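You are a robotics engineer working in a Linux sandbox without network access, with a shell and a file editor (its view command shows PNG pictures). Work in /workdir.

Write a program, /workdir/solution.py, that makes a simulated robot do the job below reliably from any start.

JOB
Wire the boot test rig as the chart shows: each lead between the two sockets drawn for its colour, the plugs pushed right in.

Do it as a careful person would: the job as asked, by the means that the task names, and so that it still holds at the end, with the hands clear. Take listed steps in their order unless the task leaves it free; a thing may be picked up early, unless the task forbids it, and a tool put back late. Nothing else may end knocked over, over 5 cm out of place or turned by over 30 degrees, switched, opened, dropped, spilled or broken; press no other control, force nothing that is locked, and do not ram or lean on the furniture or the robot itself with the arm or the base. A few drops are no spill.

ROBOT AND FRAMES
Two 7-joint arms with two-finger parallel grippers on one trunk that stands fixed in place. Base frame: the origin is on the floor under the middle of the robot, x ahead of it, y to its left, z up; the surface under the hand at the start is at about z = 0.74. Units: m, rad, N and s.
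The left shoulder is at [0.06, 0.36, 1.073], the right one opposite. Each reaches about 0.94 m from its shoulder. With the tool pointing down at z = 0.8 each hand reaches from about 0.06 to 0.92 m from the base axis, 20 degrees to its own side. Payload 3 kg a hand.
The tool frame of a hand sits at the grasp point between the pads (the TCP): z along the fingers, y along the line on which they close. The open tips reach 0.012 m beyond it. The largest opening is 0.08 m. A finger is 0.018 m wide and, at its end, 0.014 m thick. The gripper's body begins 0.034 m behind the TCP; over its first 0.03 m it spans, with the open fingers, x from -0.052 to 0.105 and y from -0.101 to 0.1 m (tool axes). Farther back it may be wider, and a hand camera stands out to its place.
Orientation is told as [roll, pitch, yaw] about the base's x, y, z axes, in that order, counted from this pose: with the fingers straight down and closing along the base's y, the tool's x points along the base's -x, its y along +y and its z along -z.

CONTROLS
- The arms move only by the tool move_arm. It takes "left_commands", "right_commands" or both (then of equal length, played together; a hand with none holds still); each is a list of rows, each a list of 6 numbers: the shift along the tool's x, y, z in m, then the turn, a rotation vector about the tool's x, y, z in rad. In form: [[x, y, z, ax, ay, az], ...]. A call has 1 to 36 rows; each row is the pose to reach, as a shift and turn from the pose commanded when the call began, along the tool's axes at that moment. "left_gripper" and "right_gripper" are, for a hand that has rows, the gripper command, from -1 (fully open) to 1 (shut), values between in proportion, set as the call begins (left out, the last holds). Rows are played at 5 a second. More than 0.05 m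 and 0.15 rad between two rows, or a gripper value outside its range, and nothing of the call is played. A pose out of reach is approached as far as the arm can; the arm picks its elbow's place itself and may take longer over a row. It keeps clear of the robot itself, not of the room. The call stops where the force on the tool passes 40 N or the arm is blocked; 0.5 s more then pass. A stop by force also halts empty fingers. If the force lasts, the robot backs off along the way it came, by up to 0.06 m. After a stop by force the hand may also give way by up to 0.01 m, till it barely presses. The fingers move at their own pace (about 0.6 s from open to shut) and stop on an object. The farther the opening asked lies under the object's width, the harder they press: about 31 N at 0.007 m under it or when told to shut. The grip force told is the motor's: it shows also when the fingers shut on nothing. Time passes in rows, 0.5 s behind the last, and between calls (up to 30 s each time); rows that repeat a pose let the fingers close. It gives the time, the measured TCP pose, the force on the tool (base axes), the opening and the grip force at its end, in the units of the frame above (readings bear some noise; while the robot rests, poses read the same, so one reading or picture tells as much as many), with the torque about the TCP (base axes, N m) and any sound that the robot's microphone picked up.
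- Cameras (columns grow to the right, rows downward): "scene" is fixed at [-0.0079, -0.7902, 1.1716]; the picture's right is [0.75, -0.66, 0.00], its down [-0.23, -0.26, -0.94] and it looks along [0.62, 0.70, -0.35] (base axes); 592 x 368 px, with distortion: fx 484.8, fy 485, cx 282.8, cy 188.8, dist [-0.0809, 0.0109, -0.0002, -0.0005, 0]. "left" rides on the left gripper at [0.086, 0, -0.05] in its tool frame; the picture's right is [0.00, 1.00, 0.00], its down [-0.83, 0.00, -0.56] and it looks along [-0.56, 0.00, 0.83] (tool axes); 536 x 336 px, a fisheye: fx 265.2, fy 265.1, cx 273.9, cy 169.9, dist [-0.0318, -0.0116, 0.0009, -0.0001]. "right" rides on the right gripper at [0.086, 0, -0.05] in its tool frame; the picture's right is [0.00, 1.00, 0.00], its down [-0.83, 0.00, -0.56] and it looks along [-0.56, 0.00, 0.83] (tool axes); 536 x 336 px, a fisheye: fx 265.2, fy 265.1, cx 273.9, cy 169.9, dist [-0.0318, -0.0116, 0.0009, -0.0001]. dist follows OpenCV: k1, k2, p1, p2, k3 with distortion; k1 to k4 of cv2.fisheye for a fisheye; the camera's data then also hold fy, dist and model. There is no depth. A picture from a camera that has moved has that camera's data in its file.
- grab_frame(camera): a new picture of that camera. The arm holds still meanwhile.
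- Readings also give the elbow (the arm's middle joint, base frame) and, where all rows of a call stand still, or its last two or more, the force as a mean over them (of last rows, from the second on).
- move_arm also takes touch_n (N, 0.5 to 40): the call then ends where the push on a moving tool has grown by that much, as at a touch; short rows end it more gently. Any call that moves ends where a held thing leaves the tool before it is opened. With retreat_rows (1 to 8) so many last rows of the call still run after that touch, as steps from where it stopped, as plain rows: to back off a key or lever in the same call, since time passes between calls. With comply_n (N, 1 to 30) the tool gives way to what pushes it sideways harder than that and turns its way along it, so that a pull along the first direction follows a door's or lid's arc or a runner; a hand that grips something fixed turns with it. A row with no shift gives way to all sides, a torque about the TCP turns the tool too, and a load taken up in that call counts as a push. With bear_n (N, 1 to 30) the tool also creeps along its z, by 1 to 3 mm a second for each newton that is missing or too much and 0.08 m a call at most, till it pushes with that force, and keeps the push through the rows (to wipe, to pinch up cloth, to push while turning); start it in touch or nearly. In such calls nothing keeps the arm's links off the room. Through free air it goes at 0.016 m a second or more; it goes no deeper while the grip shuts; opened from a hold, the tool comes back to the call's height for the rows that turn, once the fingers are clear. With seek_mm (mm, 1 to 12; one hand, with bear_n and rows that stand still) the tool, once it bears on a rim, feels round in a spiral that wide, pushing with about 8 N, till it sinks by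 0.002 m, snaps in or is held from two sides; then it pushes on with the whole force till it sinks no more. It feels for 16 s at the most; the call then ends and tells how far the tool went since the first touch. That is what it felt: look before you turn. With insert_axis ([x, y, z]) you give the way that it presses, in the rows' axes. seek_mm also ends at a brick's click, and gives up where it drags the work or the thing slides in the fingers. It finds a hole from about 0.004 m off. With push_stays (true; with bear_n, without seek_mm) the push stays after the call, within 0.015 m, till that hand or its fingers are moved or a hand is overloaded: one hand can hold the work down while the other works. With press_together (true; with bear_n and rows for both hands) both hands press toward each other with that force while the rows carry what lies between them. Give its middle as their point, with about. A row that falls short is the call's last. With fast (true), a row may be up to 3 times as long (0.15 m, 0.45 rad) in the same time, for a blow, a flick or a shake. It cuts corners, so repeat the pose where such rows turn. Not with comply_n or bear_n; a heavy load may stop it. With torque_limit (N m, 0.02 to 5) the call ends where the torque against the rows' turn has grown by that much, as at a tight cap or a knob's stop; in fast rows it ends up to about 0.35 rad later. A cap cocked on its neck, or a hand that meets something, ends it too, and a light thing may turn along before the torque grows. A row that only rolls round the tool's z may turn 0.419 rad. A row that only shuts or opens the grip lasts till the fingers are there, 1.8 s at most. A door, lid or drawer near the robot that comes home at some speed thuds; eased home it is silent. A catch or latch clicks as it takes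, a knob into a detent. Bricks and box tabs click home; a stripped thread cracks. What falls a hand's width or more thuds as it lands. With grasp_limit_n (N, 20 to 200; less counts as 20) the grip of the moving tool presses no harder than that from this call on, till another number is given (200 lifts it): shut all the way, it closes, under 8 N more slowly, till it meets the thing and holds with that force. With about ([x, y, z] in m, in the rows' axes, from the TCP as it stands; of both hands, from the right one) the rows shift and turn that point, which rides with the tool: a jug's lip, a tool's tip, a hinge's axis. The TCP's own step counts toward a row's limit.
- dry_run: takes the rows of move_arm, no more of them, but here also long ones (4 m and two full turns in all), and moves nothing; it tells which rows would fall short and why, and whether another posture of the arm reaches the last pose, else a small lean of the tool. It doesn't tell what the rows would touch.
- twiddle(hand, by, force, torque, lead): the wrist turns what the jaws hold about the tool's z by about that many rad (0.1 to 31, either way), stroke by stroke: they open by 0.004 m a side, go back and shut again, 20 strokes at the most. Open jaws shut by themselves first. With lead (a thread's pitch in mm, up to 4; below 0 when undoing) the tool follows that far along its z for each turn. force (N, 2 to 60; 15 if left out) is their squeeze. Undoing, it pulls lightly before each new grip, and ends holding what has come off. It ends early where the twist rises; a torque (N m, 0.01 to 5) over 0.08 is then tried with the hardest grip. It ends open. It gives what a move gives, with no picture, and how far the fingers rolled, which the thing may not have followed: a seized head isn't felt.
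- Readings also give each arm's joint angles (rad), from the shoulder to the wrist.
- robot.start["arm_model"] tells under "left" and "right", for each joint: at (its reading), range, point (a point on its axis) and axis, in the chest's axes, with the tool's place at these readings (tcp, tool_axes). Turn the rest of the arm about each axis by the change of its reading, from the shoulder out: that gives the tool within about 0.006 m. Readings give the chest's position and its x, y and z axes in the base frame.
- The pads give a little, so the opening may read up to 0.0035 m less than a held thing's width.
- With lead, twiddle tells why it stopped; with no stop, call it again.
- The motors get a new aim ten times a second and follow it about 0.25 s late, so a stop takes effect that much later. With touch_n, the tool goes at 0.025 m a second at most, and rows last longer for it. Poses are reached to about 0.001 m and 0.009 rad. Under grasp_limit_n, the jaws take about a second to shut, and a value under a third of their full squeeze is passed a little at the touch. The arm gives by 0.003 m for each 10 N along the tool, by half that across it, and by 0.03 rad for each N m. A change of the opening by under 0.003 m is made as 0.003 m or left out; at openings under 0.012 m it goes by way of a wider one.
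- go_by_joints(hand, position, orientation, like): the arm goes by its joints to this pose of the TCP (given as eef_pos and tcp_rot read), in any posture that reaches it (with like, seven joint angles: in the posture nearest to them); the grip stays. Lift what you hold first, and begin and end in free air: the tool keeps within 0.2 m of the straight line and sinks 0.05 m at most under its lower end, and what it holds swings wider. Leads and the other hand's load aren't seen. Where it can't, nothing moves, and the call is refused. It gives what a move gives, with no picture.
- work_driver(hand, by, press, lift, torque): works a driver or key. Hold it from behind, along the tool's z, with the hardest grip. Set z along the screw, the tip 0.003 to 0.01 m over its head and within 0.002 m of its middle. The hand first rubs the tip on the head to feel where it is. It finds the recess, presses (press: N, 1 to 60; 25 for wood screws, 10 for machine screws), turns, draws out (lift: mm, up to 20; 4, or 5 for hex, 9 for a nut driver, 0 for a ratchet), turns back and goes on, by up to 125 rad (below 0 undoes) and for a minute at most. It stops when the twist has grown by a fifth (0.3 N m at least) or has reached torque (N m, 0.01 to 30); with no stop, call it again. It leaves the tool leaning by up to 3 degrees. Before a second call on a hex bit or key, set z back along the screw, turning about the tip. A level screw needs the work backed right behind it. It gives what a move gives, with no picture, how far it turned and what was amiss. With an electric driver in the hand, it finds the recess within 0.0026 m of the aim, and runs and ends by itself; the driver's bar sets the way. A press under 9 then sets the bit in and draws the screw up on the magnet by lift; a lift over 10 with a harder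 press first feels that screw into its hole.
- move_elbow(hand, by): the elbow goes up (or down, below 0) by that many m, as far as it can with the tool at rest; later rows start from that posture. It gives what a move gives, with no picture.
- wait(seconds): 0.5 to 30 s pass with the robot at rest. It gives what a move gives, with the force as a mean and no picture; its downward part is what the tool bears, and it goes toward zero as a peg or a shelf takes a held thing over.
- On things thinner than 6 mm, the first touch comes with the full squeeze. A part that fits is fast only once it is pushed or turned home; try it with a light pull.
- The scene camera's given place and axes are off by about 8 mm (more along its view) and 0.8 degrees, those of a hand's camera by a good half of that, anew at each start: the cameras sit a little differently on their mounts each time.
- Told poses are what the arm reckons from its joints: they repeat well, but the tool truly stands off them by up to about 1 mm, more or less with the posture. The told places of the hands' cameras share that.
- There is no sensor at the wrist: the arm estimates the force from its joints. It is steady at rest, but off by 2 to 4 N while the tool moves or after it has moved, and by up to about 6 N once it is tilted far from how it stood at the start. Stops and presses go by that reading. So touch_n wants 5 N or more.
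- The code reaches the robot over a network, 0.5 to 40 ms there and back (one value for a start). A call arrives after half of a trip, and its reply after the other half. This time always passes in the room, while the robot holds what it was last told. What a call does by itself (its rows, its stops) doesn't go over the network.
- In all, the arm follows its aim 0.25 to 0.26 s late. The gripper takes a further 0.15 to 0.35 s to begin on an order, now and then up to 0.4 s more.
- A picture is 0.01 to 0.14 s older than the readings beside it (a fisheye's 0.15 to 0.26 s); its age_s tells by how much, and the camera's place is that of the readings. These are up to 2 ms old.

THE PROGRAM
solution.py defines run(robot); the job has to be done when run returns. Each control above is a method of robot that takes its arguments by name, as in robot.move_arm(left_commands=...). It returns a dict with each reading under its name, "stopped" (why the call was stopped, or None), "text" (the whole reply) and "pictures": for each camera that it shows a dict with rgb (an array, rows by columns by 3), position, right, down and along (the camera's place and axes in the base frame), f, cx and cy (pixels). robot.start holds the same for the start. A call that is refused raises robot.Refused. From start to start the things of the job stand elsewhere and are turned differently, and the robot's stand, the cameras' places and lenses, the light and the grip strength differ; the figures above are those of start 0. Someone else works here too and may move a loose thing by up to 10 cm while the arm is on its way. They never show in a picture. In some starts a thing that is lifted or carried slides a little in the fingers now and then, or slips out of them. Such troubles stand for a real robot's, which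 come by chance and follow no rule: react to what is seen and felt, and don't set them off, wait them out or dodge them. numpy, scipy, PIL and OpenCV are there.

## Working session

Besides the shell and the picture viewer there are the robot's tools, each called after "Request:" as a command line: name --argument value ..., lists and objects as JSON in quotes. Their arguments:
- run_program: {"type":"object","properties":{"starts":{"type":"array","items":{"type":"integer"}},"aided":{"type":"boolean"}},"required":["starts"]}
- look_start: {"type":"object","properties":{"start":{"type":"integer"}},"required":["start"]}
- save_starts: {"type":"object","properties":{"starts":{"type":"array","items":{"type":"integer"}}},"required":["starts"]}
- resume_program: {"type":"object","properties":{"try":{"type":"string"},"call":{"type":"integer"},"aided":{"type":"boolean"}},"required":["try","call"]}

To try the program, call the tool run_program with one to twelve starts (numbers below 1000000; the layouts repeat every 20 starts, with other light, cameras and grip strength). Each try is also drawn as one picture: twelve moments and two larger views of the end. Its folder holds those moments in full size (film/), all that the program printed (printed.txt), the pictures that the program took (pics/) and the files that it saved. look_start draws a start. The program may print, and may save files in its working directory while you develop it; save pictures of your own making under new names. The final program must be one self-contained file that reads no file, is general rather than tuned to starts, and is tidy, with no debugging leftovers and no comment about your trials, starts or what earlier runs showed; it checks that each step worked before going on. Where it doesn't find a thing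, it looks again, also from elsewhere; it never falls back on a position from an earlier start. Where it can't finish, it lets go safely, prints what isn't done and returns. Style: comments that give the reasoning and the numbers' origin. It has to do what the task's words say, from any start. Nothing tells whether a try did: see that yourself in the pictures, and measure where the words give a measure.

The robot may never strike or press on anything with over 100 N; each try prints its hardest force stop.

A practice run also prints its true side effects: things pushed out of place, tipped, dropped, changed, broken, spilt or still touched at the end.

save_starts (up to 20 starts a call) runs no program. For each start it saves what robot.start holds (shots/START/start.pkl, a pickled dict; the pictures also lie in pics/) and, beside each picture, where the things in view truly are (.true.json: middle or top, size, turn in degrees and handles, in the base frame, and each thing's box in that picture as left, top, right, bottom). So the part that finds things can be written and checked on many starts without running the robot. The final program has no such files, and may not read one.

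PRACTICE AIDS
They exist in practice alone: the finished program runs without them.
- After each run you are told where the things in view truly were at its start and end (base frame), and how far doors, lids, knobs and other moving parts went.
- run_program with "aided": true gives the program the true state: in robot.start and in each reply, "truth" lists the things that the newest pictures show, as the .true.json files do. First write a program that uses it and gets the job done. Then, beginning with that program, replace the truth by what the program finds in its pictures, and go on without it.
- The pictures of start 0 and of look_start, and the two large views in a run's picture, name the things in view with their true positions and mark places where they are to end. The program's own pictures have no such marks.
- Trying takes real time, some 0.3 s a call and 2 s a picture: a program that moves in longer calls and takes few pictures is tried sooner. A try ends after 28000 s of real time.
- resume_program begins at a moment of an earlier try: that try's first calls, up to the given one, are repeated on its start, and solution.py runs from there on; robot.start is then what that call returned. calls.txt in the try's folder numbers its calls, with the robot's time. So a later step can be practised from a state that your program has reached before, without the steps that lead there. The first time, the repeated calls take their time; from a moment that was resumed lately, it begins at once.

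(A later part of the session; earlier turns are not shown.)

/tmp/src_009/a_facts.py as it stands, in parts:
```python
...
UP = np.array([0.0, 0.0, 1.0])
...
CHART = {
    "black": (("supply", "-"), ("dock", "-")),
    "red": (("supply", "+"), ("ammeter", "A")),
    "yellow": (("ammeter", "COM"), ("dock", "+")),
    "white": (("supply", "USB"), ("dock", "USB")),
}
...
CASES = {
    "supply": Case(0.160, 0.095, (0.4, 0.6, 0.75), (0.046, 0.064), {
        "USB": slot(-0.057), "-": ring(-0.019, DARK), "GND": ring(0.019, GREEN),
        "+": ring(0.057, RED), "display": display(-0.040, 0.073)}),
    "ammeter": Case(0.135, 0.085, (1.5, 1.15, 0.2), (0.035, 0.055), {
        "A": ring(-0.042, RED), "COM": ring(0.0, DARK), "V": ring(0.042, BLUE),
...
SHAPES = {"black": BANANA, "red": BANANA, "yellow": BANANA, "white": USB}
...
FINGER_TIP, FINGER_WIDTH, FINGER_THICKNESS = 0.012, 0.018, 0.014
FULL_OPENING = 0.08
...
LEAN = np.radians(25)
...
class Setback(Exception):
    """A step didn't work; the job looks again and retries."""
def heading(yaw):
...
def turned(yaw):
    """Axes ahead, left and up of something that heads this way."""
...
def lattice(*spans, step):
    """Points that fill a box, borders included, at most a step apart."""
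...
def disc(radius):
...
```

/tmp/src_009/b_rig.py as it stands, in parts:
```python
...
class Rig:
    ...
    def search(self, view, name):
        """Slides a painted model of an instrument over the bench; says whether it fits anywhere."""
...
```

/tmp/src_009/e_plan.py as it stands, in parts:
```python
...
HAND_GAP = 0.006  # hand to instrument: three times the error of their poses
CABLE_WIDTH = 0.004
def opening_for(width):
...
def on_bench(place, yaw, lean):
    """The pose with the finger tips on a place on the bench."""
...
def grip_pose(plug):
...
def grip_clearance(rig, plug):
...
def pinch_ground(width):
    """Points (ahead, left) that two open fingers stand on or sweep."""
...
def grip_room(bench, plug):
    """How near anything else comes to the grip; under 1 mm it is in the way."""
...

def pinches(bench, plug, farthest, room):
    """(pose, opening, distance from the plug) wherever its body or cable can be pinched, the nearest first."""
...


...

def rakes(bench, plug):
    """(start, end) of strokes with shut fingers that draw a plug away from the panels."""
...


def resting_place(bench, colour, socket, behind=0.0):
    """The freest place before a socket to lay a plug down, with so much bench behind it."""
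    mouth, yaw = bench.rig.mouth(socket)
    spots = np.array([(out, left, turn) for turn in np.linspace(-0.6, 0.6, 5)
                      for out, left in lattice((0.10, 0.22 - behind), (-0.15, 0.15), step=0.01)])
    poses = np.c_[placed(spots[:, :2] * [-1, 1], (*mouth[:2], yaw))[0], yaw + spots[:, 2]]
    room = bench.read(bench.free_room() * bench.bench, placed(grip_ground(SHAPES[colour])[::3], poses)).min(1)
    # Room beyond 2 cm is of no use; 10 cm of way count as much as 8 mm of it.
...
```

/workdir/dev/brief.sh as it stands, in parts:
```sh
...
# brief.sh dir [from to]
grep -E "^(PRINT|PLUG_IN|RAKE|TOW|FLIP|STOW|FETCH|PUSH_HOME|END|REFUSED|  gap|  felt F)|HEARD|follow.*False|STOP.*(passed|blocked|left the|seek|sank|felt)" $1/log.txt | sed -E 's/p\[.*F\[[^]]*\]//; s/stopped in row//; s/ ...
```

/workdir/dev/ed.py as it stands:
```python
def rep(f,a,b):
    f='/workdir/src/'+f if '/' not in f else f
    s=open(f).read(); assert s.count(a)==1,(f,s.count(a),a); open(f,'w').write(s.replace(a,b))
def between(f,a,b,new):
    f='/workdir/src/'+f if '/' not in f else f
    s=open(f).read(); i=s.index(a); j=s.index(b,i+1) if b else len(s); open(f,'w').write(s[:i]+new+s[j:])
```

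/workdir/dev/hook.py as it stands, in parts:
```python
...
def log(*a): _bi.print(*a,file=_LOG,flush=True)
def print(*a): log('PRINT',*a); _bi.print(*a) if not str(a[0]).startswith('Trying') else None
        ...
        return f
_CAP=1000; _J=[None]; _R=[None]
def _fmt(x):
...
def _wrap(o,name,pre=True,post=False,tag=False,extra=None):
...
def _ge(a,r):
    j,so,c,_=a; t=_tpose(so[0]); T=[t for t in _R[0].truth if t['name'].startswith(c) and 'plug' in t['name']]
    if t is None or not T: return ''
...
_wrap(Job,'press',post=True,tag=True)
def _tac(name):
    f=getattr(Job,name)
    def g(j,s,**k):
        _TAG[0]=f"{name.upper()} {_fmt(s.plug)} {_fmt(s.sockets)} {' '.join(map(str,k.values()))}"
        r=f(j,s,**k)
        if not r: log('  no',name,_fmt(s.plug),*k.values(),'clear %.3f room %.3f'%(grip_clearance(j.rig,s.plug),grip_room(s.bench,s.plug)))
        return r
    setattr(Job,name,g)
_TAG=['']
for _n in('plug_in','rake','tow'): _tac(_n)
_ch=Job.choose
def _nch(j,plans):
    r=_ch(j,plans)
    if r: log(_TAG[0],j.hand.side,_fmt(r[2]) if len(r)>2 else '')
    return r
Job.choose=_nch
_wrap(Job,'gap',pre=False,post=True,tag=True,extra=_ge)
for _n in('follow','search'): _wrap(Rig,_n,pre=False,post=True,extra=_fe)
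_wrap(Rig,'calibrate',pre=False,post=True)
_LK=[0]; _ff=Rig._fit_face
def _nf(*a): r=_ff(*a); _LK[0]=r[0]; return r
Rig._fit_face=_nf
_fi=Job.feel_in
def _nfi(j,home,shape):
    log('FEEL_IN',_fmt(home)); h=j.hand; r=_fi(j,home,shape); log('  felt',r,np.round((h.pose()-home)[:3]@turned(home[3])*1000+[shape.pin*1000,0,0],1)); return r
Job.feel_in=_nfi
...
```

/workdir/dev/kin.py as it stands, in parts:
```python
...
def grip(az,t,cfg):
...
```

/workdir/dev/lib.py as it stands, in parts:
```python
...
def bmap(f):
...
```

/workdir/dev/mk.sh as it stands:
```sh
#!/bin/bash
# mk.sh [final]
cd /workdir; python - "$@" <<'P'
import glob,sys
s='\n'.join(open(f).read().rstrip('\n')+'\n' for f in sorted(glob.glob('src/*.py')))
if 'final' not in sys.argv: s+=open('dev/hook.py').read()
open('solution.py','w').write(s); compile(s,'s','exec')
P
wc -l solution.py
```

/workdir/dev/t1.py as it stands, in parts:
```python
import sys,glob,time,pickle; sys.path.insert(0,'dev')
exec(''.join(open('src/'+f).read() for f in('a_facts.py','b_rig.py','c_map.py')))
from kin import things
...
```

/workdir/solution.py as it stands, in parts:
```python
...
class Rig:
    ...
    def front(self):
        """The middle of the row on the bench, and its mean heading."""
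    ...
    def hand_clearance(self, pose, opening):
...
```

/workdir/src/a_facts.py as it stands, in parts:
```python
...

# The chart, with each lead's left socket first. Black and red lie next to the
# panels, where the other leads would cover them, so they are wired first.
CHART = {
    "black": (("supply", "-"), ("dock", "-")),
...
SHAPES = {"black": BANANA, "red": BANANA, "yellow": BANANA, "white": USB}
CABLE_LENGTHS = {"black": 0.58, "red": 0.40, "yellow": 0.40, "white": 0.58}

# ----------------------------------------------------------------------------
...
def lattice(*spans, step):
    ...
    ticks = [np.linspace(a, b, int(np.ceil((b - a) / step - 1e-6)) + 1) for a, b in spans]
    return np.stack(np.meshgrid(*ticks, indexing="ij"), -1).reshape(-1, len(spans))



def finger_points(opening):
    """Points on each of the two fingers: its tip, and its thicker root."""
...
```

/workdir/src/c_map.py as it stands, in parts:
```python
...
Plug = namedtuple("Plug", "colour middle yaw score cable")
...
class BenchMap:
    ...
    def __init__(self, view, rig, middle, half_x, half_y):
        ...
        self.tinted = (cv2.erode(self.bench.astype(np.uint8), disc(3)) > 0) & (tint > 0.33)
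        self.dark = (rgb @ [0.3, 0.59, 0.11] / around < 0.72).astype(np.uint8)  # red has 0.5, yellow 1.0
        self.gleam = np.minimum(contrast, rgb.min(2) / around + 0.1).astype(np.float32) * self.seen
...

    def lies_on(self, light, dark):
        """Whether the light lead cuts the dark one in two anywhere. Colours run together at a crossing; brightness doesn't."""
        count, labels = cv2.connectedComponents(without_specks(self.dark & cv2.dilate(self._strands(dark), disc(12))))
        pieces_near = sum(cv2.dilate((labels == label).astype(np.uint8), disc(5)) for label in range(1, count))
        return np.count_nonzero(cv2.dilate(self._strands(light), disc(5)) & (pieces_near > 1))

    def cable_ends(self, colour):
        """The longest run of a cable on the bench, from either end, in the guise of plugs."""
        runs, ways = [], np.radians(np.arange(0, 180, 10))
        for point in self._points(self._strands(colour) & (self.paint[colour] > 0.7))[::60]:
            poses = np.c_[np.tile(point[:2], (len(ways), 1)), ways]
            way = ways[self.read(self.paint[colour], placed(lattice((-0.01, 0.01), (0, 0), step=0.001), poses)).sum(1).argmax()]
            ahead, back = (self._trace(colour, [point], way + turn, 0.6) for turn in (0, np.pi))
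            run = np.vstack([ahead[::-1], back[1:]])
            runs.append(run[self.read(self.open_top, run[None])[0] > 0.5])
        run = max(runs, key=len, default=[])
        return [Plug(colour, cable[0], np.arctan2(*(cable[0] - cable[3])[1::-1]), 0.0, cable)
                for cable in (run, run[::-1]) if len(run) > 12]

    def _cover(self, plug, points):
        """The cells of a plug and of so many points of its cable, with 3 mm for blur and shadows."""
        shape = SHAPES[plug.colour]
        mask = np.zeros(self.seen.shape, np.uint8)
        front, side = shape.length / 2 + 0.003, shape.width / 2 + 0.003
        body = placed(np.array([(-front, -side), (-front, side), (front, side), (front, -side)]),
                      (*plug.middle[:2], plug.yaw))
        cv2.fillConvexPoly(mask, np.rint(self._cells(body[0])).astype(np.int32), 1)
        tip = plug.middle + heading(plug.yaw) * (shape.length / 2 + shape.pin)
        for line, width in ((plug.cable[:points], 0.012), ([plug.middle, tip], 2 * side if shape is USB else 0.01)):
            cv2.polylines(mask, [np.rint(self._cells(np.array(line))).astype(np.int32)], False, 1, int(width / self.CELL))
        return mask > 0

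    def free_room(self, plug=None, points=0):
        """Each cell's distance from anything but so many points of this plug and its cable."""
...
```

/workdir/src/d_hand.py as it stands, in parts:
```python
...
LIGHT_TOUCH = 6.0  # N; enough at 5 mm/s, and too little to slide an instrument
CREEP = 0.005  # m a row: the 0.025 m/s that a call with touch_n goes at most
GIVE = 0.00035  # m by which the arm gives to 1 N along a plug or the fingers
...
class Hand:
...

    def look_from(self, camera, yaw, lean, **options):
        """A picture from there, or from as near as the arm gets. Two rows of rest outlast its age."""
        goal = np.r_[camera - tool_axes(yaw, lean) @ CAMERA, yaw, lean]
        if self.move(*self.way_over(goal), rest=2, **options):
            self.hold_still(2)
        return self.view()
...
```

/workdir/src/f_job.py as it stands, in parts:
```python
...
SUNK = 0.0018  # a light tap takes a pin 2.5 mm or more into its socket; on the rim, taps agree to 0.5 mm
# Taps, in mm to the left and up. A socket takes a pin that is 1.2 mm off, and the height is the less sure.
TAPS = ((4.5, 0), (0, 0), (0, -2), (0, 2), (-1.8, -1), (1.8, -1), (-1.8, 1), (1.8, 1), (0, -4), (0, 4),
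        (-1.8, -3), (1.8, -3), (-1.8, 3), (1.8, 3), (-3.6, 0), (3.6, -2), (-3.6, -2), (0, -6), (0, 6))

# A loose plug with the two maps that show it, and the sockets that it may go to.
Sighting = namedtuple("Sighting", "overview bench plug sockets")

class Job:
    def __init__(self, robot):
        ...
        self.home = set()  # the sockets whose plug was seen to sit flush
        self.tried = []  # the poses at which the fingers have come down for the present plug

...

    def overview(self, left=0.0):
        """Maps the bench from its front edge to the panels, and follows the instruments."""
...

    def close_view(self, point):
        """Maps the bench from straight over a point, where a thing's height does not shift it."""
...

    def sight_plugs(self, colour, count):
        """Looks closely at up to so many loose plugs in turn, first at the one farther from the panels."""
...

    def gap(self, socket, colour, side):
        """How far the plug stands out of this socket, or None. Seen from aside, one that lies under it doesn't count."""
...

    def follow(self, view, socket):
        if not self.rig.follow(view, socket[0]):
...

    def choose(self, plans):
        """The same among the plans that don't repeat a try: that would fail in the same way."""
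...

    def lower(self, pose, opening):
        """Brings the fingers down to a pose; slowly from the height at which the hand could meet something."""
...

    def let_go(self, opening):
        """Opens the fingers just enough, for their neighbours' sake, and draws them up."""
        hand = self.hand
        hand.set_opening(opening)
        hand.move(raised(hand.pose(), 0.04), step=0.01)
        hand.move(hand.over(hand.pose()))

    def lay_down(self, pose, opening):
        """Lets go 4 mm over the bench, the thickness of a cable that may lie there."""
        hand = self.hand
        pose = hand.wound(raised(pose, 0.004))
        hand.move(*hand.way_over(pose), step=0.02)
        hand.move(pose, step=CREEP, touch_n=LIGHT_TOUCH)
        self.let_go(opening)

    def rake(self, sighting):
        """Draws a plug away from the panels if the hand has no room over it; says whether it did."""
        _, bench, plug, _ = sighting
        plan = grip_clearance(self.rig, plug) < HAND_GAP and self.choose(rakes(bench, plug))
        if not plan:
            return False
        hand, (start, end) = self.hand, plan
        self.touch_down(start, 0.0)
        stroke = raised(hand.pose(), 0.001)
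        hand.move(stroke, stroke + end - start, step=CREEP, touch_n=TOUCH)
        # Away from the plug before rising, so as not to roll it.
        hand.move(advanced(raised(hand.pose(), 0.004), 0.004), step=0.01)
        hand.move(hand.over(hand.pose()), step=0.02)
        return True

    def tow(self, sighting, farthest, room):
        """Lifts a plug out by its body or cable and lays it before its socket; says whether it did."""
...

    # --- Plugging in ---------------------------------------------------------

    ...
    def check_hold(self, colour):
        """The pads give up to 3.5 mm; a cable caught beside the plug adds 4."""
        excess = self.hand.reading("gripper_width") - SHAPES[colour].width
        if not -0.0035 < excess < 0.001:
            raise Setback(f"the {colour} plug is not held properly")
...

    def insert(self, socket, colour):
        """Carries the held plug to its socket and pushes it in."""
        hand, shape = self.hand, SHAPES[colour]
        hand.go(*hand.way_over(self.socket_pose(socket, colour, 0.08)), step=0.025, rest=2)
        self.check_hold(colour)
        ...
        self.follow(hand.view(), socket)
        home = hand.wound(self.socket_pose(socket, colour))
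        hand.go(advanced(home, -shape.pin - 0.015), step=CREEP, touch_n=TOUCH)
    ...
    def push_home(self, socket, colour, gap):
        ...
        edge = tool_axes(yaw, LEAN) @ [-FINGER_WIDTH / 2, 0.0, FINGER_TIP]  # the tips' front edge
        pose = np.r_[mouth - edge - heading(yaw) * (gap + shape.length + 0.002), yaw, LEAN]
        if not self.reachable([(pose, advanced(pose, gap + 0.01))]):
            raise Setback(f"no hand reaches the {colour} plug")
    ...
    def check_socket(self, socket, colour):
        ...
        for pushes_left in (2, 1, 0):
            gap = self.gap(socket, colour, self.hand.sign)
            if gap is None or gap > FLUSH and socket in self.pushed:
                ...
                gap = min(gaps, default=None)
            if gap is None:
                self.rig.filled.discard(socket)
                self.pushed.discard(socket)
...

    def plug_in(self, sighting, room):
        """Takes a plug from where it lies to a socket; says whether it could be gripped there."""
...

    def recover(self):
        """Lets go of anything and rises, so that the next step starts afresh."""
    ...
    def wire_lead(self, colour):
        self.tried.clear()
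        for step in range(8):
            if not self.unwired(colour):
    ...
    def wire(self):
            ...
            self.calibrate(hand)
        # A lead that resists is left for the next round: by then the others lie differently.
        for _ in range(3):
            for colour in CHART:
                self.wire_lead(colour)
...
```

View /workdir/v/a.png

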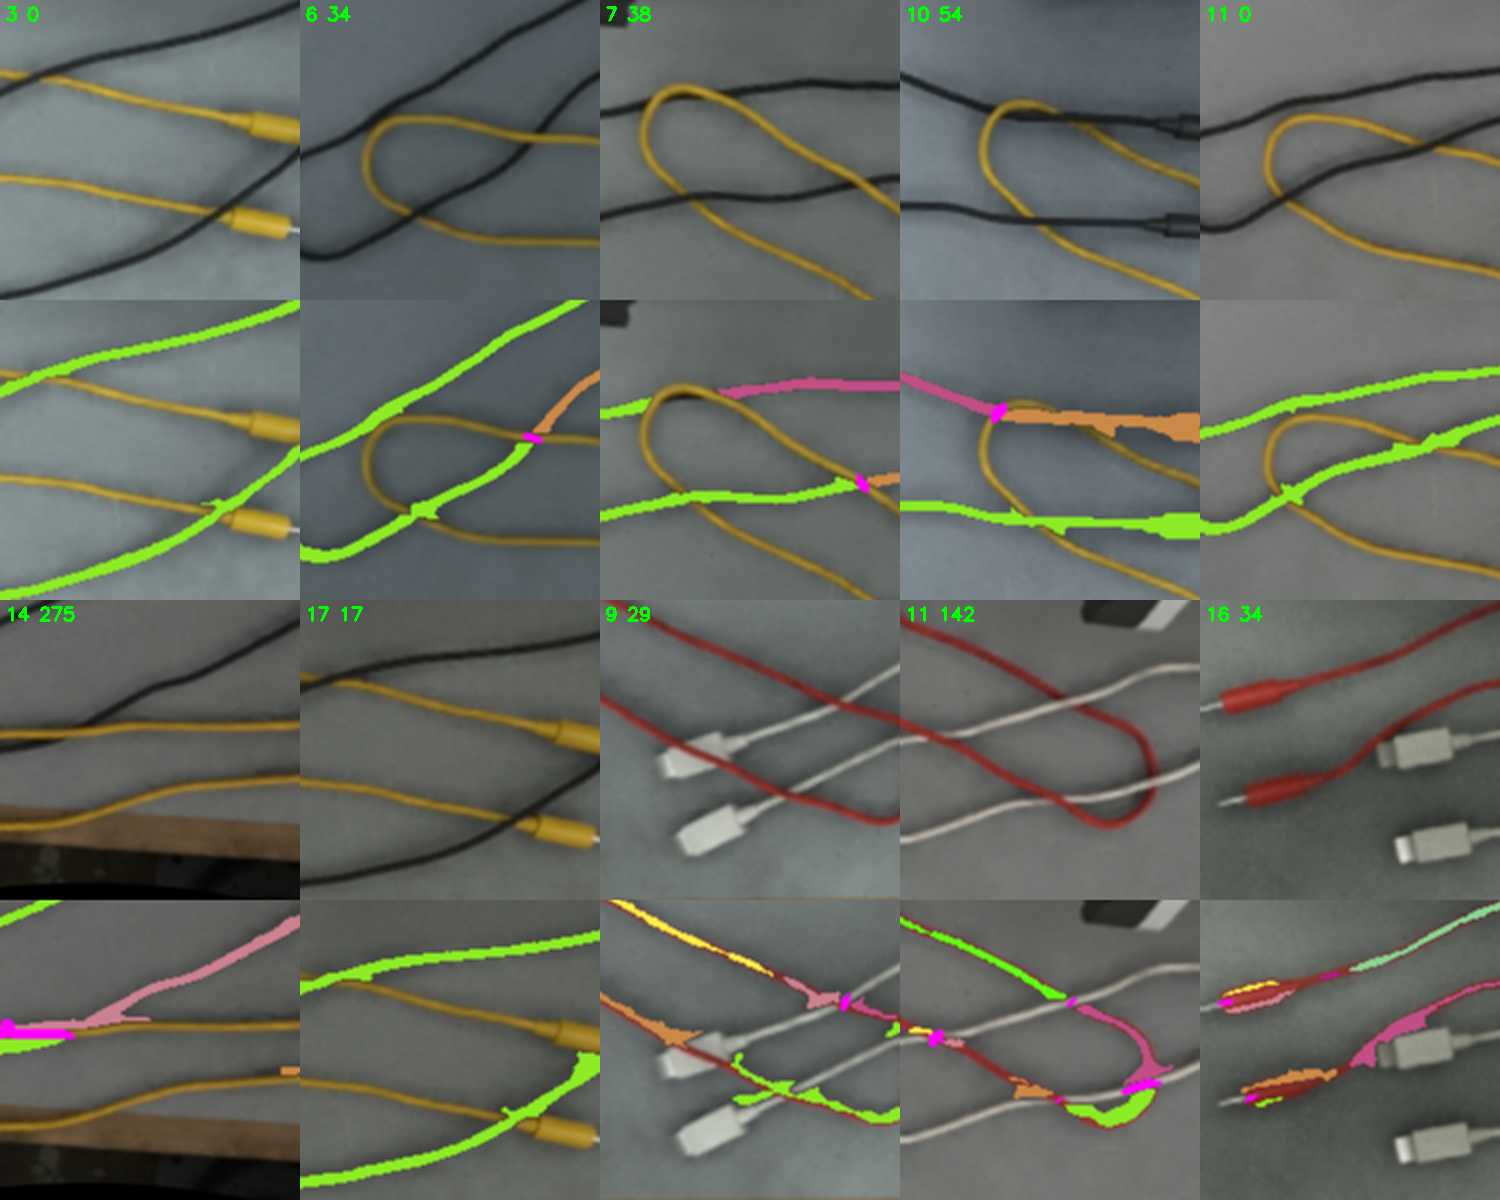

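```bash
cd /workdir && cat > /tmp/e.py <<'E'
exec(open('/workdir/dev/ed.py').read())
rep('c_map.py','self.dark = (rgb @ [0.3, 0.59, 0.11] / around < 0.72).astype(np.uint8)  # red has 0.5, yellow 1.0','self.dark = (green / around < 0.72).astype(np.uint8)  # in green, red and black have 0.4, yellow has 1.0')
E
python /tmp/e.py; python /tmp/t.py 2>&1 | head -9; grep -h -B2 -A3 "^LAY_DOWN" runs/009_start*/log.txt runs/008_start*/log.txt | grep -B4 "touch_n': 6.*passed" | cut -c1-190
```

```text
3 y/b 238 0 close 0 0 | w/r 17 0 close 0 0
6 y/b 59 19 close 34 32 | w/r 35 0 close 0 0
7 y/b 98 37 close 38 43 | w/r 6 0 close 0 0
9 y/b 29 0 close 0 0 | w/r 291 18 close 0 120
10 y/b 95 19 close 54 53 | w/r 16 0 close 0 0
11 y/b 0 0 close 0 0 | w/r 125 0 close 111 75
14 y/b 259 0 close 293 213 | w/r 32 0 close 0 0
16 y/b 0 0 close 0 0 | w/r 113 0 close 0 0
17 y/b 150 0 close 17 44 | w/r 9 0 close 0 0
  #425 582.2 r n4 {'right_gripper': 1.0} p[0.3516, -0.1771, 0.7525] r[0.0, 0.0, -0.35] F[1.0, -1.5, 0.4] w0.0025  
  #426 587.8 r n25 {'touch_n': 10.0} p[0.3513, -0.1779, 0.8746] r[0.0, 0.0, -0.34] F[1.2, -0.4, -1.6] w0.0025  
LAY_DOWN [0.426, -0.312, 0.752, -0.205, 0.0] 0.0130
  #427 589.9 r n8  p[0.4259, -0.3124, 0.8756] r[0.0, -0.0, -0.21] F[-1.1, -0.1, 0.1] w0.0025  
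  #428 595.7 r n25 {'touch_n': 6.0} p[0.4253, -0.3133, 0.7524] r[-0.0, 0.0, -0.2] F[0.8, -1.2, -0.4] w0.0025  STOP 25 (right): the force on the tool passed its limit at 40 N (the readings ar
--
  #311 578.7 r n4 {'right_gripper': 1.0} p[0.4116, -0.196, 0.7523] r[-0.0, -0.0, -0.66] F[0.0, -1.1, -0.9] w0.0023  
  #312 584.2 r n25 {'touch_n': 10.0} p[0.4121, -0.1962, 0.8745] r[-0.0, -0.0, -0.66] F[-1.1, -0.4, -1.8] w0.0023  
LAY_DOWN [0.428, -0.311, 0.752, -0.116, 0.0] 0.0130
  #313 586.1 r n7  p[0.4273, -0.311, 0.8754] r[-0.0, -0.0, -0.12] F[-0.1, 1.3, -0.5] w0.0023  
  #314 591.9 r n25 {'touch_n': 6.0} p[0.4271, -0.3097, 0.7528] r[0.0, 0.0, -0.12] F[-1.4, -0.7, -1.4] w0.0023  STOP 25 (right): the force on the tool passed its limit at 40 N (the readings a
--
  #610 1033.4 l n4 {'left_gripper': 1.0} p[0.5132, 0.0816, 0.7523] r[0.0, 0.0, -0.16] F[0.9, -0.1, 2.1] w0.0031  
  #611 1038.9 l n25 {'touch_n': 10.0} p[0.5125, 0.0819, 0.8747] r[0.0, 0.0, -0.16] F[0.7, -1.8, 0.0] w0.0031  
LAY_DOWN [0.517, 0.164, 0.751, 0.045, 0.0] 0.0130
  #612 1040.5 l n5  p[0.5174, 0.1644, 0.8737] r[0.0, -0.0, 0.05] F[1.1, -1.4, 1.6] w0.0031  
  #613 1046.2 l n25 {'touch_n': 6.0} p[0.5171, 0.1643, 0.7526] r[-0.0, 0.0, 0.04] F[0.2, -0.8, 0.8] w0.0031  STOP 25 (left): the force on the tool passed its limit at 40 N (the readings are 
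```

```bash
cd /workdir && cat > /tmp/t3.py <<'E'
import re,glob,numpy as np
g=lambda l,k:np.array(eval(re.search(k+r'(\[[^]]*\])',l).group(1)))
A=[];B=[];C=[]
for f in glob.glob('runs/00[89]_start*/log.txt'):
    L=open(f).read().split('\n')
    for i,l in enumerate(L):
        if l.startswith('TOUCH_DOWN') and 'touch_n' in L[i+2]:
            p=g(l,' '); A.append(((g(L[i+1],' p')[2]-0.875)*1000,(g(L[i+2],' p')[2]-p[2]-0.004)*1000,'STOP' in L[i+2]))
            if 'touch_n' in L[i+3]: C.append((p[4],(g(L[i+3],' p')[2]-p[2])*1000,'STOP' in L[i+3]))
        if l.startswith('LAY_DOWN') and 'touch_n' in L[i+2]:
            p=g(l,' '); B.append(((g(L[i+1],' p')[2]-0.875)*1000,(g(L[i+2],' p')[2]-p[2]-0.004)*1000,'STOP' in L[i+2]))
for X in (A,B,C):
    X=np.array(X); print(len(X),np.round(np.percentile(X[:,0],[0,10,50,90,100]),1),np.round(np.percentile(X[:,1],[0,5,10,25,50,75,90,95,100]),1),X[:,2].sum())
print(np.round(np.sort(np.array(C)[:,1])[-22:],1))
E
python /tmp/t3.py
```

```text
184 [-2.4 -0.6  0.1  1.2  2.4] [-1.2 -0.9 -0.7 -0.3  0.   0.4  0.9  8.7 18.8] 15.0
57 [-3.4 -0.6 -0.1  1.5  2.3] [-3.9 -3.3 -2.5 -0.4  0.   0.5  2.5  5.   9.2] 15.0
169 [0.  0.  0.4 0.4 0.4] [-1.5 -1.  -0.3  0.   0.3  0.9  1.1  1.5  4.7] 169.0
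[1.1 1.1 1.1 1.1 1.1 1.2 1.2 1.2 1.2 1.3 1.4 1.4 1.4 1.5 1.6 1.6 2.4 3.3
 4.1 4.4 4.6 4.7]
```

```bash
cd /workdir && cat > /tmp/e.py <<'E'
exec(open('/workdir/dev/ed.py').read())
rep('a_facts.py','''# The chart, with each lead's left socket first. Black and red lie next to the
# panels, where the other leads would cover them, so they are wired first.
''','''# The chart, with each lead's left socket first.
''')
rep('a_facts.py','CABLE_LENGTHS = {"black": 0.58, "red": 0.40, "yellow": 0.40, "white": 0.58}\n','')
rep('a_facts.py','len(spans))\n\n\n\n','len(spans))\n\n\n')

between('c_map.py','    def lies_on(','    def _cover(','''    def lies_on(self, light, dark):
        """Whether the light lead cuts the dark one in two anywhere. Hues run together at a crossing; brightness doesn't."""
        count, labels = cv2.connectedComponents(without_specks(self.dark & cv2.dilate(self._strands(dark), disc(12))))
        pieces_near = sum(cv2.dilate((labels == label).astype(np.uint8), disc(5)) for label in range(1, count))
        return without_specks(cv2.dilate(self._strands(light), disc(5)) & (pieces_near > 1)).any()

    def cable_ends(self, colour):
        """The longest run of a cable on the bench, from each end that may be loose, in the guise of plugs."""
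        runs, ways = [], np.radians(np.arange(0, 180, 10))
        probe = lattice((-0.01, 0.01), (0, 0), step=self.CELL)
        for point in self._points(self._strands(colour) & (self.paint[colour] > 0.7))[::60]:
            poses = np.c_[np.tile(point[:2], (len(ways), 1)), ways]
            way = ways[self.read(self.paint[colour], placed(probe, poses)).sum(1).argmax()]
            ahead, back = (self._trace(colour, [point], way + turn, 0.6) for turn in (0, np.pi))
            run = np.vstack([ahead[::-1], back[1:]])
            runs.append(run[self.read(self.open_top, run[None])[0] > 0.5])
        run = max(runs, key=len, default=[])
        ends = [Plug(colour, cable[0], np.arctan2(*(cable[0] - cable[3])[1::-1]), 0.0, cable)
                for cable in (run, run[::-1]) if len(run) > 12]
        for mouth, yaw in map(self.rig.mouth, self.rig.filled.intersection(CHART[colour])):
            sleeve = self._flat(mouth - 0.045 * heading(yaw))
            ends = [end for end in ends if np.linalg.norm(end.middle - sleeve) > 0.025]
        return ends

    def is_crossed(self, plug):
        """Whether another lead lies across a plug. It then shows on both flanks too, which a sheen doesn't."""
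        shape = SHAPES[plug.colour]
        ahead = np.arange(-shape.length / 2, shape.length / 2, self.CELL)
        lines = np.vstack([placed(np.c_[ahead, np.full_like(ahead, left)], (*plug.middle[:2], plug.yaw))
                           for left in (-shape.width / 2, 0.0, shape.width / 2)])
        return any(self.read(paint, lines).max(1).min() > 0.5 for colour, paint in self.paint.items() if colour != plug.colour)

''')

between('e_plan.py','def pinches(','def rakes(','''def pinch_poses(rig, place, yaw, width):
    """The poses in which the hand has room to pinch something that lies this way."""
    for turn, lean in ((0.0, 0.0), (np.pi, 0.0), (0.0, LEAN), (np.pi, LEAN)):
        pose = advanced(on_bench(place, yaw + turn, lean), -FINGER_TIP * np.sin(lean))
        if rig.hand_clearance(pose, opening_for(width)) > HAND_GAP:
            yield pose


def body_pinches(bench, plug):
    """(pose, width, distance from the plug) of pinches on a plug's body; cables beside it don't matter."""
    width = SHAPES[plug.colour].width
    if not bench.is_crossed(plug):
        yield from ((pose, width, 0.0) for pose in pinch_poses(bench.rig, plug.middle, plug.yaw, width))


def cable_pinches(bench, plug, farthest=0.25, room=0.001):
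    """The same on its cable, the nearest first, from where the fingers are clear of the sleeve."""
    for k in range(7, min(len(plug.cable) - 2, 1 + int(farthest / TRACE_STEP))):
        place, yaw = plug.cable[k], np.arctan2(*(plug.cable[k - 2] - plug.cable[k + 2])[1::-1])
        ground = placed(pinch_ground(CABLE_WIDTH), (*place[:2], yaw))
        if bench.read(bench.free_room(plug, k + 10), ground).min() >= room and bench.read(bench.open_top, ground).mean() > 0.9:
            yield from ((pose, CABLE_WIDTH, k * TRACE_STEP) for pose in pinch_poses(bench.rig, place, yaw, CABLE_WIDTH))


def tows(overview, plug, socket, pinches):
    """(pinch, release, width) of ways to lay a plug down before its socket."""
    for pose, width, behind in islice(pinches, 40):
        behind = min(behind, 0.12)  # the pinch stays over the bench; a longer piece of cable bends anyway
        rest = resting_place(overview, plug.colour, socket, behind)
        reverse = np.pi if np.cos(pose[3] - plug.yaw) < 0 else 0.0
        goal = np.r_[rest.middle[:2] - behind * heading(rest.yaw)[:2], pose[2], rest.yaw + reverse, pose[4]]
        if overview.rig.hand_clearance(goal, opening_for(width)) > HAND_GAP:
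            yield pose, goal, width


def hauls(bench, colour):
    """The same of ways to draw a cable in from where it leaves the bench's top, toward the opposite side."""
    middle, yaw = bench.rig.front()
    for end in bench.cable_ends(colour):
        ahead, left, _ = (end.middle - middle) @ turned(yaw)
        place = middle + turned(yaw) @ [-0.13 if ahead < -0.15 else -0.21, np.clip(left, -0.2, 0.2), 0.0]
        for pose, width, _ in cable_pinches(bench, end):
            goal = np.r_[place[:2], pose[2:]]
            if bench.rig.hand_clearance(goal, opening_for(width)) > HAND_GAP:
                yield pose, goal, width


''')
rep('e_plan.py','''    mouth, yaw = bench.rig.mouth(socket)
    spots =''','''    mouth, yaw = bench.rig.mouth(socket)
    # Not far from the lead's other socket: a stretched cable rolls the plug over or pulls it back.
    midway = np.mean([bench.rig.mouth(either)[0] for either in CHART[colour]], axis=0)
    mouth = midway + np.clip(mouth - midway, -0.06, 0.06)
    spots =''')

rep('d_hand.py','CREEP = 0.005','SNAG = 8.0  # N on a carried lead: more than the reading drifts, less than drags an instrument\nCREEP = 0.005')
rep('d_hand.py','''    def look_from(self, camera, yaw, lean, **options):''','''    def look_from(self, camera, yaw, lean):''')
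rep('d_hand.py','''rest=2, **options):
            self.hold_still(2)''','''rest=2, **self.fingers(FULL_OPENING)):
            self.hold_still(2)''')

between('f_job.py','# Taps, in mm','# A loose plug with','''# Taps, in mm to the left and up. A socket takes a pin that is 1.2 mm off, and the height is the less sure.
TAPS = ((4.5, 0), (0, 0), (0, 2), (0, -2), (-1.8, 1), (1.8, 1), (-1.8, -1), (1.8, -1), (0, 4), (0, -4),
        (-1.8, 3), (1.8, 3), (-1.8, -3), (1.8, -3), (-3.6, 0), (3.6, -2), (-3.6, -2), (0, -6), (0, 6))
DROOP = 0.0007  # by so much the arm sinks when it begins to push

''')
rep('f_job.py','self.tried = []  # the poses at which the fingers have come down for the present plug','self.tried = []  # (means, place) of each try at the present plug')
between('f_job.py','    def overview(','    def close_view(','''    def overview(self):
        """Maps the bench from its front edge to the panels, and follows the instruments."""
        middle, yaw = self.rig.front()
        view = self.hand.look_from(middle + turned(yaw) @ [-0.23, 0.0, 0.35], yaw, np.radians(-10))
        for name in CASES:
            self.rig.follow(view, name)
        return BenchMap(view, self.rig, middle - 0.16 * heading(yaw), 0.24, 0.42)

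''')
rep('f_job.py','    def sight_plugs(','''    def order(self):
        """The order of the leads, so that a wired one covers as little of the loose ones as may be.

        Yet a lead that lies on another goes before it, or it would be dragged off the bench.
        """
        overview = self.overview()

        def lies_on(light, dark):
            contacts = overview.contacts(light, dark)
            return len(contacts) and self.close_view(np.median(contacts, axis=0)).lies_on(light, dark)

        right = ["white", "red"] if lies_on("white", "red") else ["red", "white"]
        if lies_on("yellow", "black"):
            after_red = right.index("red") + 1
            return [*right[:after_red], "yellow", "black", *right[after_red:]]
        return ["black", *right, "yellow"]

    def sight_plugs(''')
between('f_job.py','    def choose(','    def lower(','''    def choose(self, means, plans, apart):
        """The same among the plans that begin so far from earlier tries, which would fail in the same way."""
        fresh = (plan for plan in plans
                 if all(means != tried or np.linalg.norm(plan[0][:2] - place) > apart for tried, place in self.tried))
        plan = self.reachable(list(islice(fresh, 6)))
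        if plan:
            self.tried.append((means, plan[0][:2]))
        return plan

''')
between('f_job.py','    def let_go(','    def rake(','''    def let_go(self, opening):
        """Opens the fingers just enough, for their neighbours' sake, and draws them up; wider if they are caught."""
        hand = self.hand
        for extra in (0.0, 0.015):
            hand.set_opening(opening + extra)
            if not hand.move(raised(hand.pose(), 0.05), step=CREEP, touch_n=SNAG):
                break
        hand.move(hand.over(hand.pose()))

    def lay_down(self, pose, opening):
        """Lets go 4 mm over the bench, a cable's thickness. Slowly at the end: the plug may get under the fingers."""
        hand = self.hand
        pose = hand.wound(pose)
        if hand.move(*hand.way_over(pose), step=CREEP, touch_n=SNAG):
            pose = self.way_down(pose[2], opening)
        if not hand.move(raised(pose, 0.018), step=CREEP, touch_n=SNAG):
            hand.move(raised(pose, 0.004), step=0.0015, touch_n=LIGHT_TOUCH)
        self.let_go(opening)

    def way_down(self, height, opening):
        """Where a lead that holds the hand back can be laid: under it, or as far before that as the hand needs."""
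        pose, away = self.hand.pose(), np.r_[-heading(self.rig.front()[1]), 0, 0]
        pose[2] = height
        while self.rig.hand_clearance(pose, opening) < HAND_GAP:
            pose += 0.005 * away
        self.hand.move(raised(pose, max(self.hand.pose()[2] - height, 0.018)), step=CREEP, touch_n=SNAG)
        return pose

''')
rep('f_job.py','self.choose(rakes(bench, plug))','self.choose("rake", rakes(bench, plug), 0.012)')
between('f_job.py','    def tow(','    # --- Plugging in','''    def shift(self, means, plans):
        """Pinches a lead and lays it down elsewhere, by the first of these plans that works; says whether any did."""
        plan = self.choose(means, plans, 0.03)
        if not plan:
            return False
        hand, (pinch, release, width) = self.hand, plan
        self.touch_down(pinch, opening_for(width))
        if width > CABLE_WIDTH:  # a body is taken over the top of any cable beside it
            hand.go(hand.wound(raised(pinch, CABLE_WIDTH + 0.0005)), step=0.002)
        if not 0.001 < hand.set_opening(0.0) < width + 0.0015:
            raise Setback("the fingers missed the lead, or caught another one too")
        self.lay_down(release, opening_for(width))
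        return True

    def tow(self, sighting, pinches):
        """Lifts a plug out by its body or cable and lays it before its socket; says whether it did."""
        overview, bench, plug, sockets = sighting
        return self.shift("tow", tows(overview, plug, sockets[0], pinches(bench, plug)))

''')
rep('f_job.py','''        """The pads give up to 3.5 mm; a cable caught beside the plug adds 4."""
        excess = self.hand.reading("gripper_width") - SHAPES[colour].width
        if not -0.0035 < excess < 0.001:''','''        """The pads give 1 to 3.5 mm; a cable caught beside the plug, or a flat plug's roll, adds more."""
        if not -0.0035 < self.hand.reading("gripper_width") - SHAPES[colour].width < 0.0:''')
rep('f_job.py','''    def insert(self, socket, colour):
        """Carries the held plug to its socket and pushes it in."""
        hand, shape = self.hand, SHAPES[colour]
        hand.go(*hand.way_over(self.socket_pose(socket, colour, 0.08)), step=0.025, rest=2)''','''    def insert(self, socket, colour, low):
        """Carries a plug that sits so low in the fingers to its socket, and pushes it in."""
        hand, shape = self.hand, SHAPES[colour]
        hand.go(*hand.way_over(self.socket_pose(socket, colour, 0.08)), step=CREEP, touch_n=SNAG, rest=2)''')
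rep('f_job.py','home = hand.wound(self.socket_pose(socket, colour))','home = hand.wound(raised(self.socket_pose(socket, colour), low + DROOP))')
rep('f_job.py','''        pose = np.r_[mouth - edge - heading(yaw) * (gap + shape.length + 0.002), yaw, LEAN]
''','''        sag = 0.4 * min(gap, 0.008)  # the tail of a plug that is part way in hangs down
        pose = np.r_[mouth - edge - heading(yaw) * (gap + shape.length + 0.002) - sag * UP, yaw, LEAN]
''')
between('f_job.py','            gap = self.gap(socket, colour, self.hand.sign)','            if gap is None:\n','''            gap = self.gap(socket, colour)
''')
between('f_job.py','    def gap(','    def follow(','''    def gap(self, socket, colour):
        """How far the plug stands out of this socket, or None. A cable may cross one line of sight, so there are three."""
        gaps = []
        for back, left in ((0.12, 0.05), (0.12, -0.05), (0.08, 0.03)):  # aside: a plug that lies under the socket doesn't count
            mouth, yaw = self.rig.mouth(socket)
            view = self.hand.look_from(mouth + turned(yaw) @ [-back, left * self.hand.sign, 0.17], yaw, np.radians(-5))
            self.follow(view, socket)
            gaps += {plug_gap(view, self.rig, socket, colour)} - {None}
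            if gaps and (min(gaps) < FLUSH or socket not in self.pushed):
                break
        return min(gaps, default=None)

''')
between('f_job.py','    def plug_in(','    def recover(','''    def plug_in(self, sighting, room=0.001):
        """Takes a plug from where it lies to a socket; says whether it could be gripped there."""
        overview, bench, plug, sockets = sighting
        colour, opening = plug.colour, opening_for(SHAPES[plug.colour].width)
        plans = ((grip_pose(plug), self.socket_pose(socket, colour, -SLIDE), socket) for socket in sockets)
        plan = grip_clearance(self.rig, plug) > HAND_GAP and grip_room(bench, plug) >= room and self.choose("grip", plans, 0.012)
        if not plan:
            return False
        hand, (grip, _, socket) = self.hand, plan
        self.touch_down(grip, opening)
        hand.set_opening(0.0)
        self.check_hold(colour)
        low = hand.pose()[2] - grip[2]  # up to 3 mm, this is the arm's error; beyond, a finger stands on a cable
        try:
            self.insert(socket, colour, low if low > 0.003 else 0.0)
        except Setback:
            self.lay_down(grip_pose(resting_place(overview, colour, socket)), opening)
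            raise
        self.tried.clear()
        self.check_socket(socket, colour)
        return True

    def advance(self, colour):
        """One step toward wiring this lead; says whether there was any to take."""
        sockets = self.unwired(colour)
        for socket in self.rig.filled.intersection(sockets):
            self.check_socket(socket, colour)
            return True
        sightings = []
        for sighting in self.sight_plugs(colour, len(sockets)):
            if self.plug_in(sighting):
                return True
            sightings.append(sighting)
        # The surest means first. The last two put up with a finger that comes down on another cable.
        by_body, by_neck, by_cable, by_any = (partial(self.tow, pinches=pinches) for pinches in (
            body_pinches, partial(cable_pinches, farthest=0.07), cable_pinches, partial(cable_pinches, room=0.0)))
        means = [by_neck, self.rake, by_body, by_cable, partial(self.plug_in, room=0.0), by_any]
        if len(sockets) == 2:  # a tow would swing the lead's other plug about
            means.insert(0, self.rake)
        return (any(step(sighting) for step in means for sighting in sightings)
                or self.shift("haul", hauls(self.overview(), colour)))

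''')
rep('f_job.py','''        # A lead that resists is left for the next round: by then the others lie differently.
        for _ in range(3):
            for colour in CHART:''','''        order = self.order()
        # A lead that resists is left for the next round: by then the others lie differently.
        for _ in range(3):
            for colour in order:''')
rep('f_job.py','for step in range(8):','for step in range(10):')

H='/workdir/dev/hook.py'
between(H,'def _tac(name)',"for _n in('follow','search')",'''def _tac(name):
    f=getattr(Job,name)
    def g(j,s,**k):
        ks=' '.join(str(v) if isinstance(v,float) else getattr(v,'__name__',None) or str(v.keywords) for v in k.values())
        _TAG[0]=f"{name.upper()} {_fmt(s.plug)} {_fmt(s.sockets)} {ks}"
        r=f(j,s,**k)
        if not r: log('  no',name,_fmt(s.plug),ks,'clear %.3f room %.3f'%(grip_clearance(j.rig,s.plug),grip_room(s.bench,s.plug)))
        return r
    setattr(Job,name,g)
_TAG=['']
for _n in('plug_in','rake','tow'): _tac(_n)
_ch=Job.choose
def _nch(j,means,*a):
    r=_ch(j,means,*a)
    if r: log('FETCH '+_fmt(r[0][:2]) if means=='haul' else _TAG[0],j.hand.side,_fmt(r[2]) if len(r)>2 else '')
    elif means=='haul': log('FETCH none')
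    return r
Job.choose=_nch
_wrap(Job,'gap',pre=False,post=True,tag=True,extra=_ge)
_wrap(globals(),'plug_gap',pre=False,post=True)
_oo=Job.order
def _no(j): r=_oo(j); log('PRINT order',*r); return r
Job.order=_no
_wrap(Job,'way_down')
''')
rep(H,'j,so,c,_=a;','j,so,c=a;')
rep(H,'_CAP=1000','_CAP=1500')
rep('/workdir/dev/brief.sh','FLIP|STOW|','WAY_DOWN|')
E
python /tmp/e.py && dev/mk.sh && python -m pyflakes solution.py 2>&1 | head; cat > /tmp/t4.py <<'E'
exec(open('/workdir/dev/lib.py').read())
for s,col in((4,'red'),(6,'yellow'),(7,'black'),(7,'yellow')):
    L=open(f'/workdir/runs/009_start{s}/log.txt').read().split('\n'); i=next(k for k,l in enumerate(L) if f'no loose {col}' in l)
    f=[l.split()[-1] for l in L[:i] if 'PIC' in l and 'overview' in l][-1]; d,rig,b=bmap(f'/workdir/runs/009_start{s}/{f}.pkl')
    t=time.time(); H=list(islice(hauls(b,col),1)); print(s,col,len(b.cable_ends(col)),[np.round(h[:2],2).tolist() for h in H],round(time.time()-t,1))
for s in (3,6,7,9,10,11,14,16,17):
    o,l,r=[bmap(glob.glob(f'/workdir/runs/012_start{s}/s00{k}*.pkl')[0])[2] for k in(5,6,7)]
    print(s,l.lies_on('yellow','black'),r.lies_on('white','red'),[(c[0],b.is_crossed(p)) for b,cs in((l,('yellow','black')),(r,('white','red'))) for c in cs for p in b.plugs(c) if b.is_crossed(p)],[np.round(np.median(o.contacts(*q),axis=0)[:2],2) if len(o.contacts(*q)) else None for q in (('yellow','black'),('white','red'))])
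p=l.plugs('yellow')[0]; t=time.time(); print(len(list(tows(o,p,CHART['yellow'][0],cable_pinches(l,p)))),len(list(tows(o,p,CHART['yellow'][0],body_pinches(l,p)))),time.time()-t)
E
python /tmp/t4.py
```

```text
1610 solution.py
python3.13: No module named pyflakes
4 red 0 [] 0.1
6 yellow 1 [[[0.41, -0.02, 0.75, 2.88, 0.0], [0.48, -0.02, 0.75, 2.88, 0.0]]] 0.1
7 black 1 [[[0.46, 0.08, 0.75, -3.03, 0.0], [0.58, 0.06, 0.75, -3.03, 0.0]]] 0.1
7 yellow 0 [] 0.0
3 False False [] [array([0.53, 0.16]), array([ 0.63, -0.06])]
6 True False [] [array([0.42, 0.21]), array([ 0.49, -0.07])]
7 True False [] [array([0.57, 0.13]), array([ 0.64, -0.11])]
9 False False [('w', True)] [array([0.54, 0.17]), array([ 0.49, -0.13])]
10 True False [] [array([0.5 , 0.13]), array([ 0.54, -0.16])]
11 False True [] [None, array([ 0.49, -0.2 ])]
14 True False [] [array([0.46, 0.24]), array([ 0.5 , -0.07])]
16 False False [] [None, array([ 0.56, -0.2 ])]
17 False False [] [array([0.39, 0.05]), array([ 0.51, -0.12])]
40 4 0.4570126533508301
```

```bash
cd /workdir && cat > /tmp/e.py <<'E'
exec(open('/workdir/dev/ed.py').read())
rep('c_map.py','''            ends = [end for end in ends if np.linalg.norm(end.middle - sleeve) > 0.025]
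''','''            ends = sorted(ends, key=lambda end: np.linalg.norm(end.middle - sleeve))[1:]
''')
E
python /tmp/e.py && dev/mk.sh && python /tmp/t4.py | head -3; nproc; df -h /workdir | tail -1
```

```text
1610 solution.py
4 red 1 [[[0.51, 0.04, 0.76, -0.38, 0.44], [0.39, 0.05, 0.76, -0.38, 0.44]]] 0.2
6 yellow 1 [[[0.41, -0.02, 0.75, 2.88, 0.0], [0.48, -0.02, 0.75, 2.88, 0.0]]] 0.1
7 black 1 [[[0.46, 0.08, 0.75, -3.03, 0.0], [0.58, 0.06, 0.75, -3.03, 0.0]]] 0.1
2
/dev/vda        252G  2.8G   79G   4% /
```

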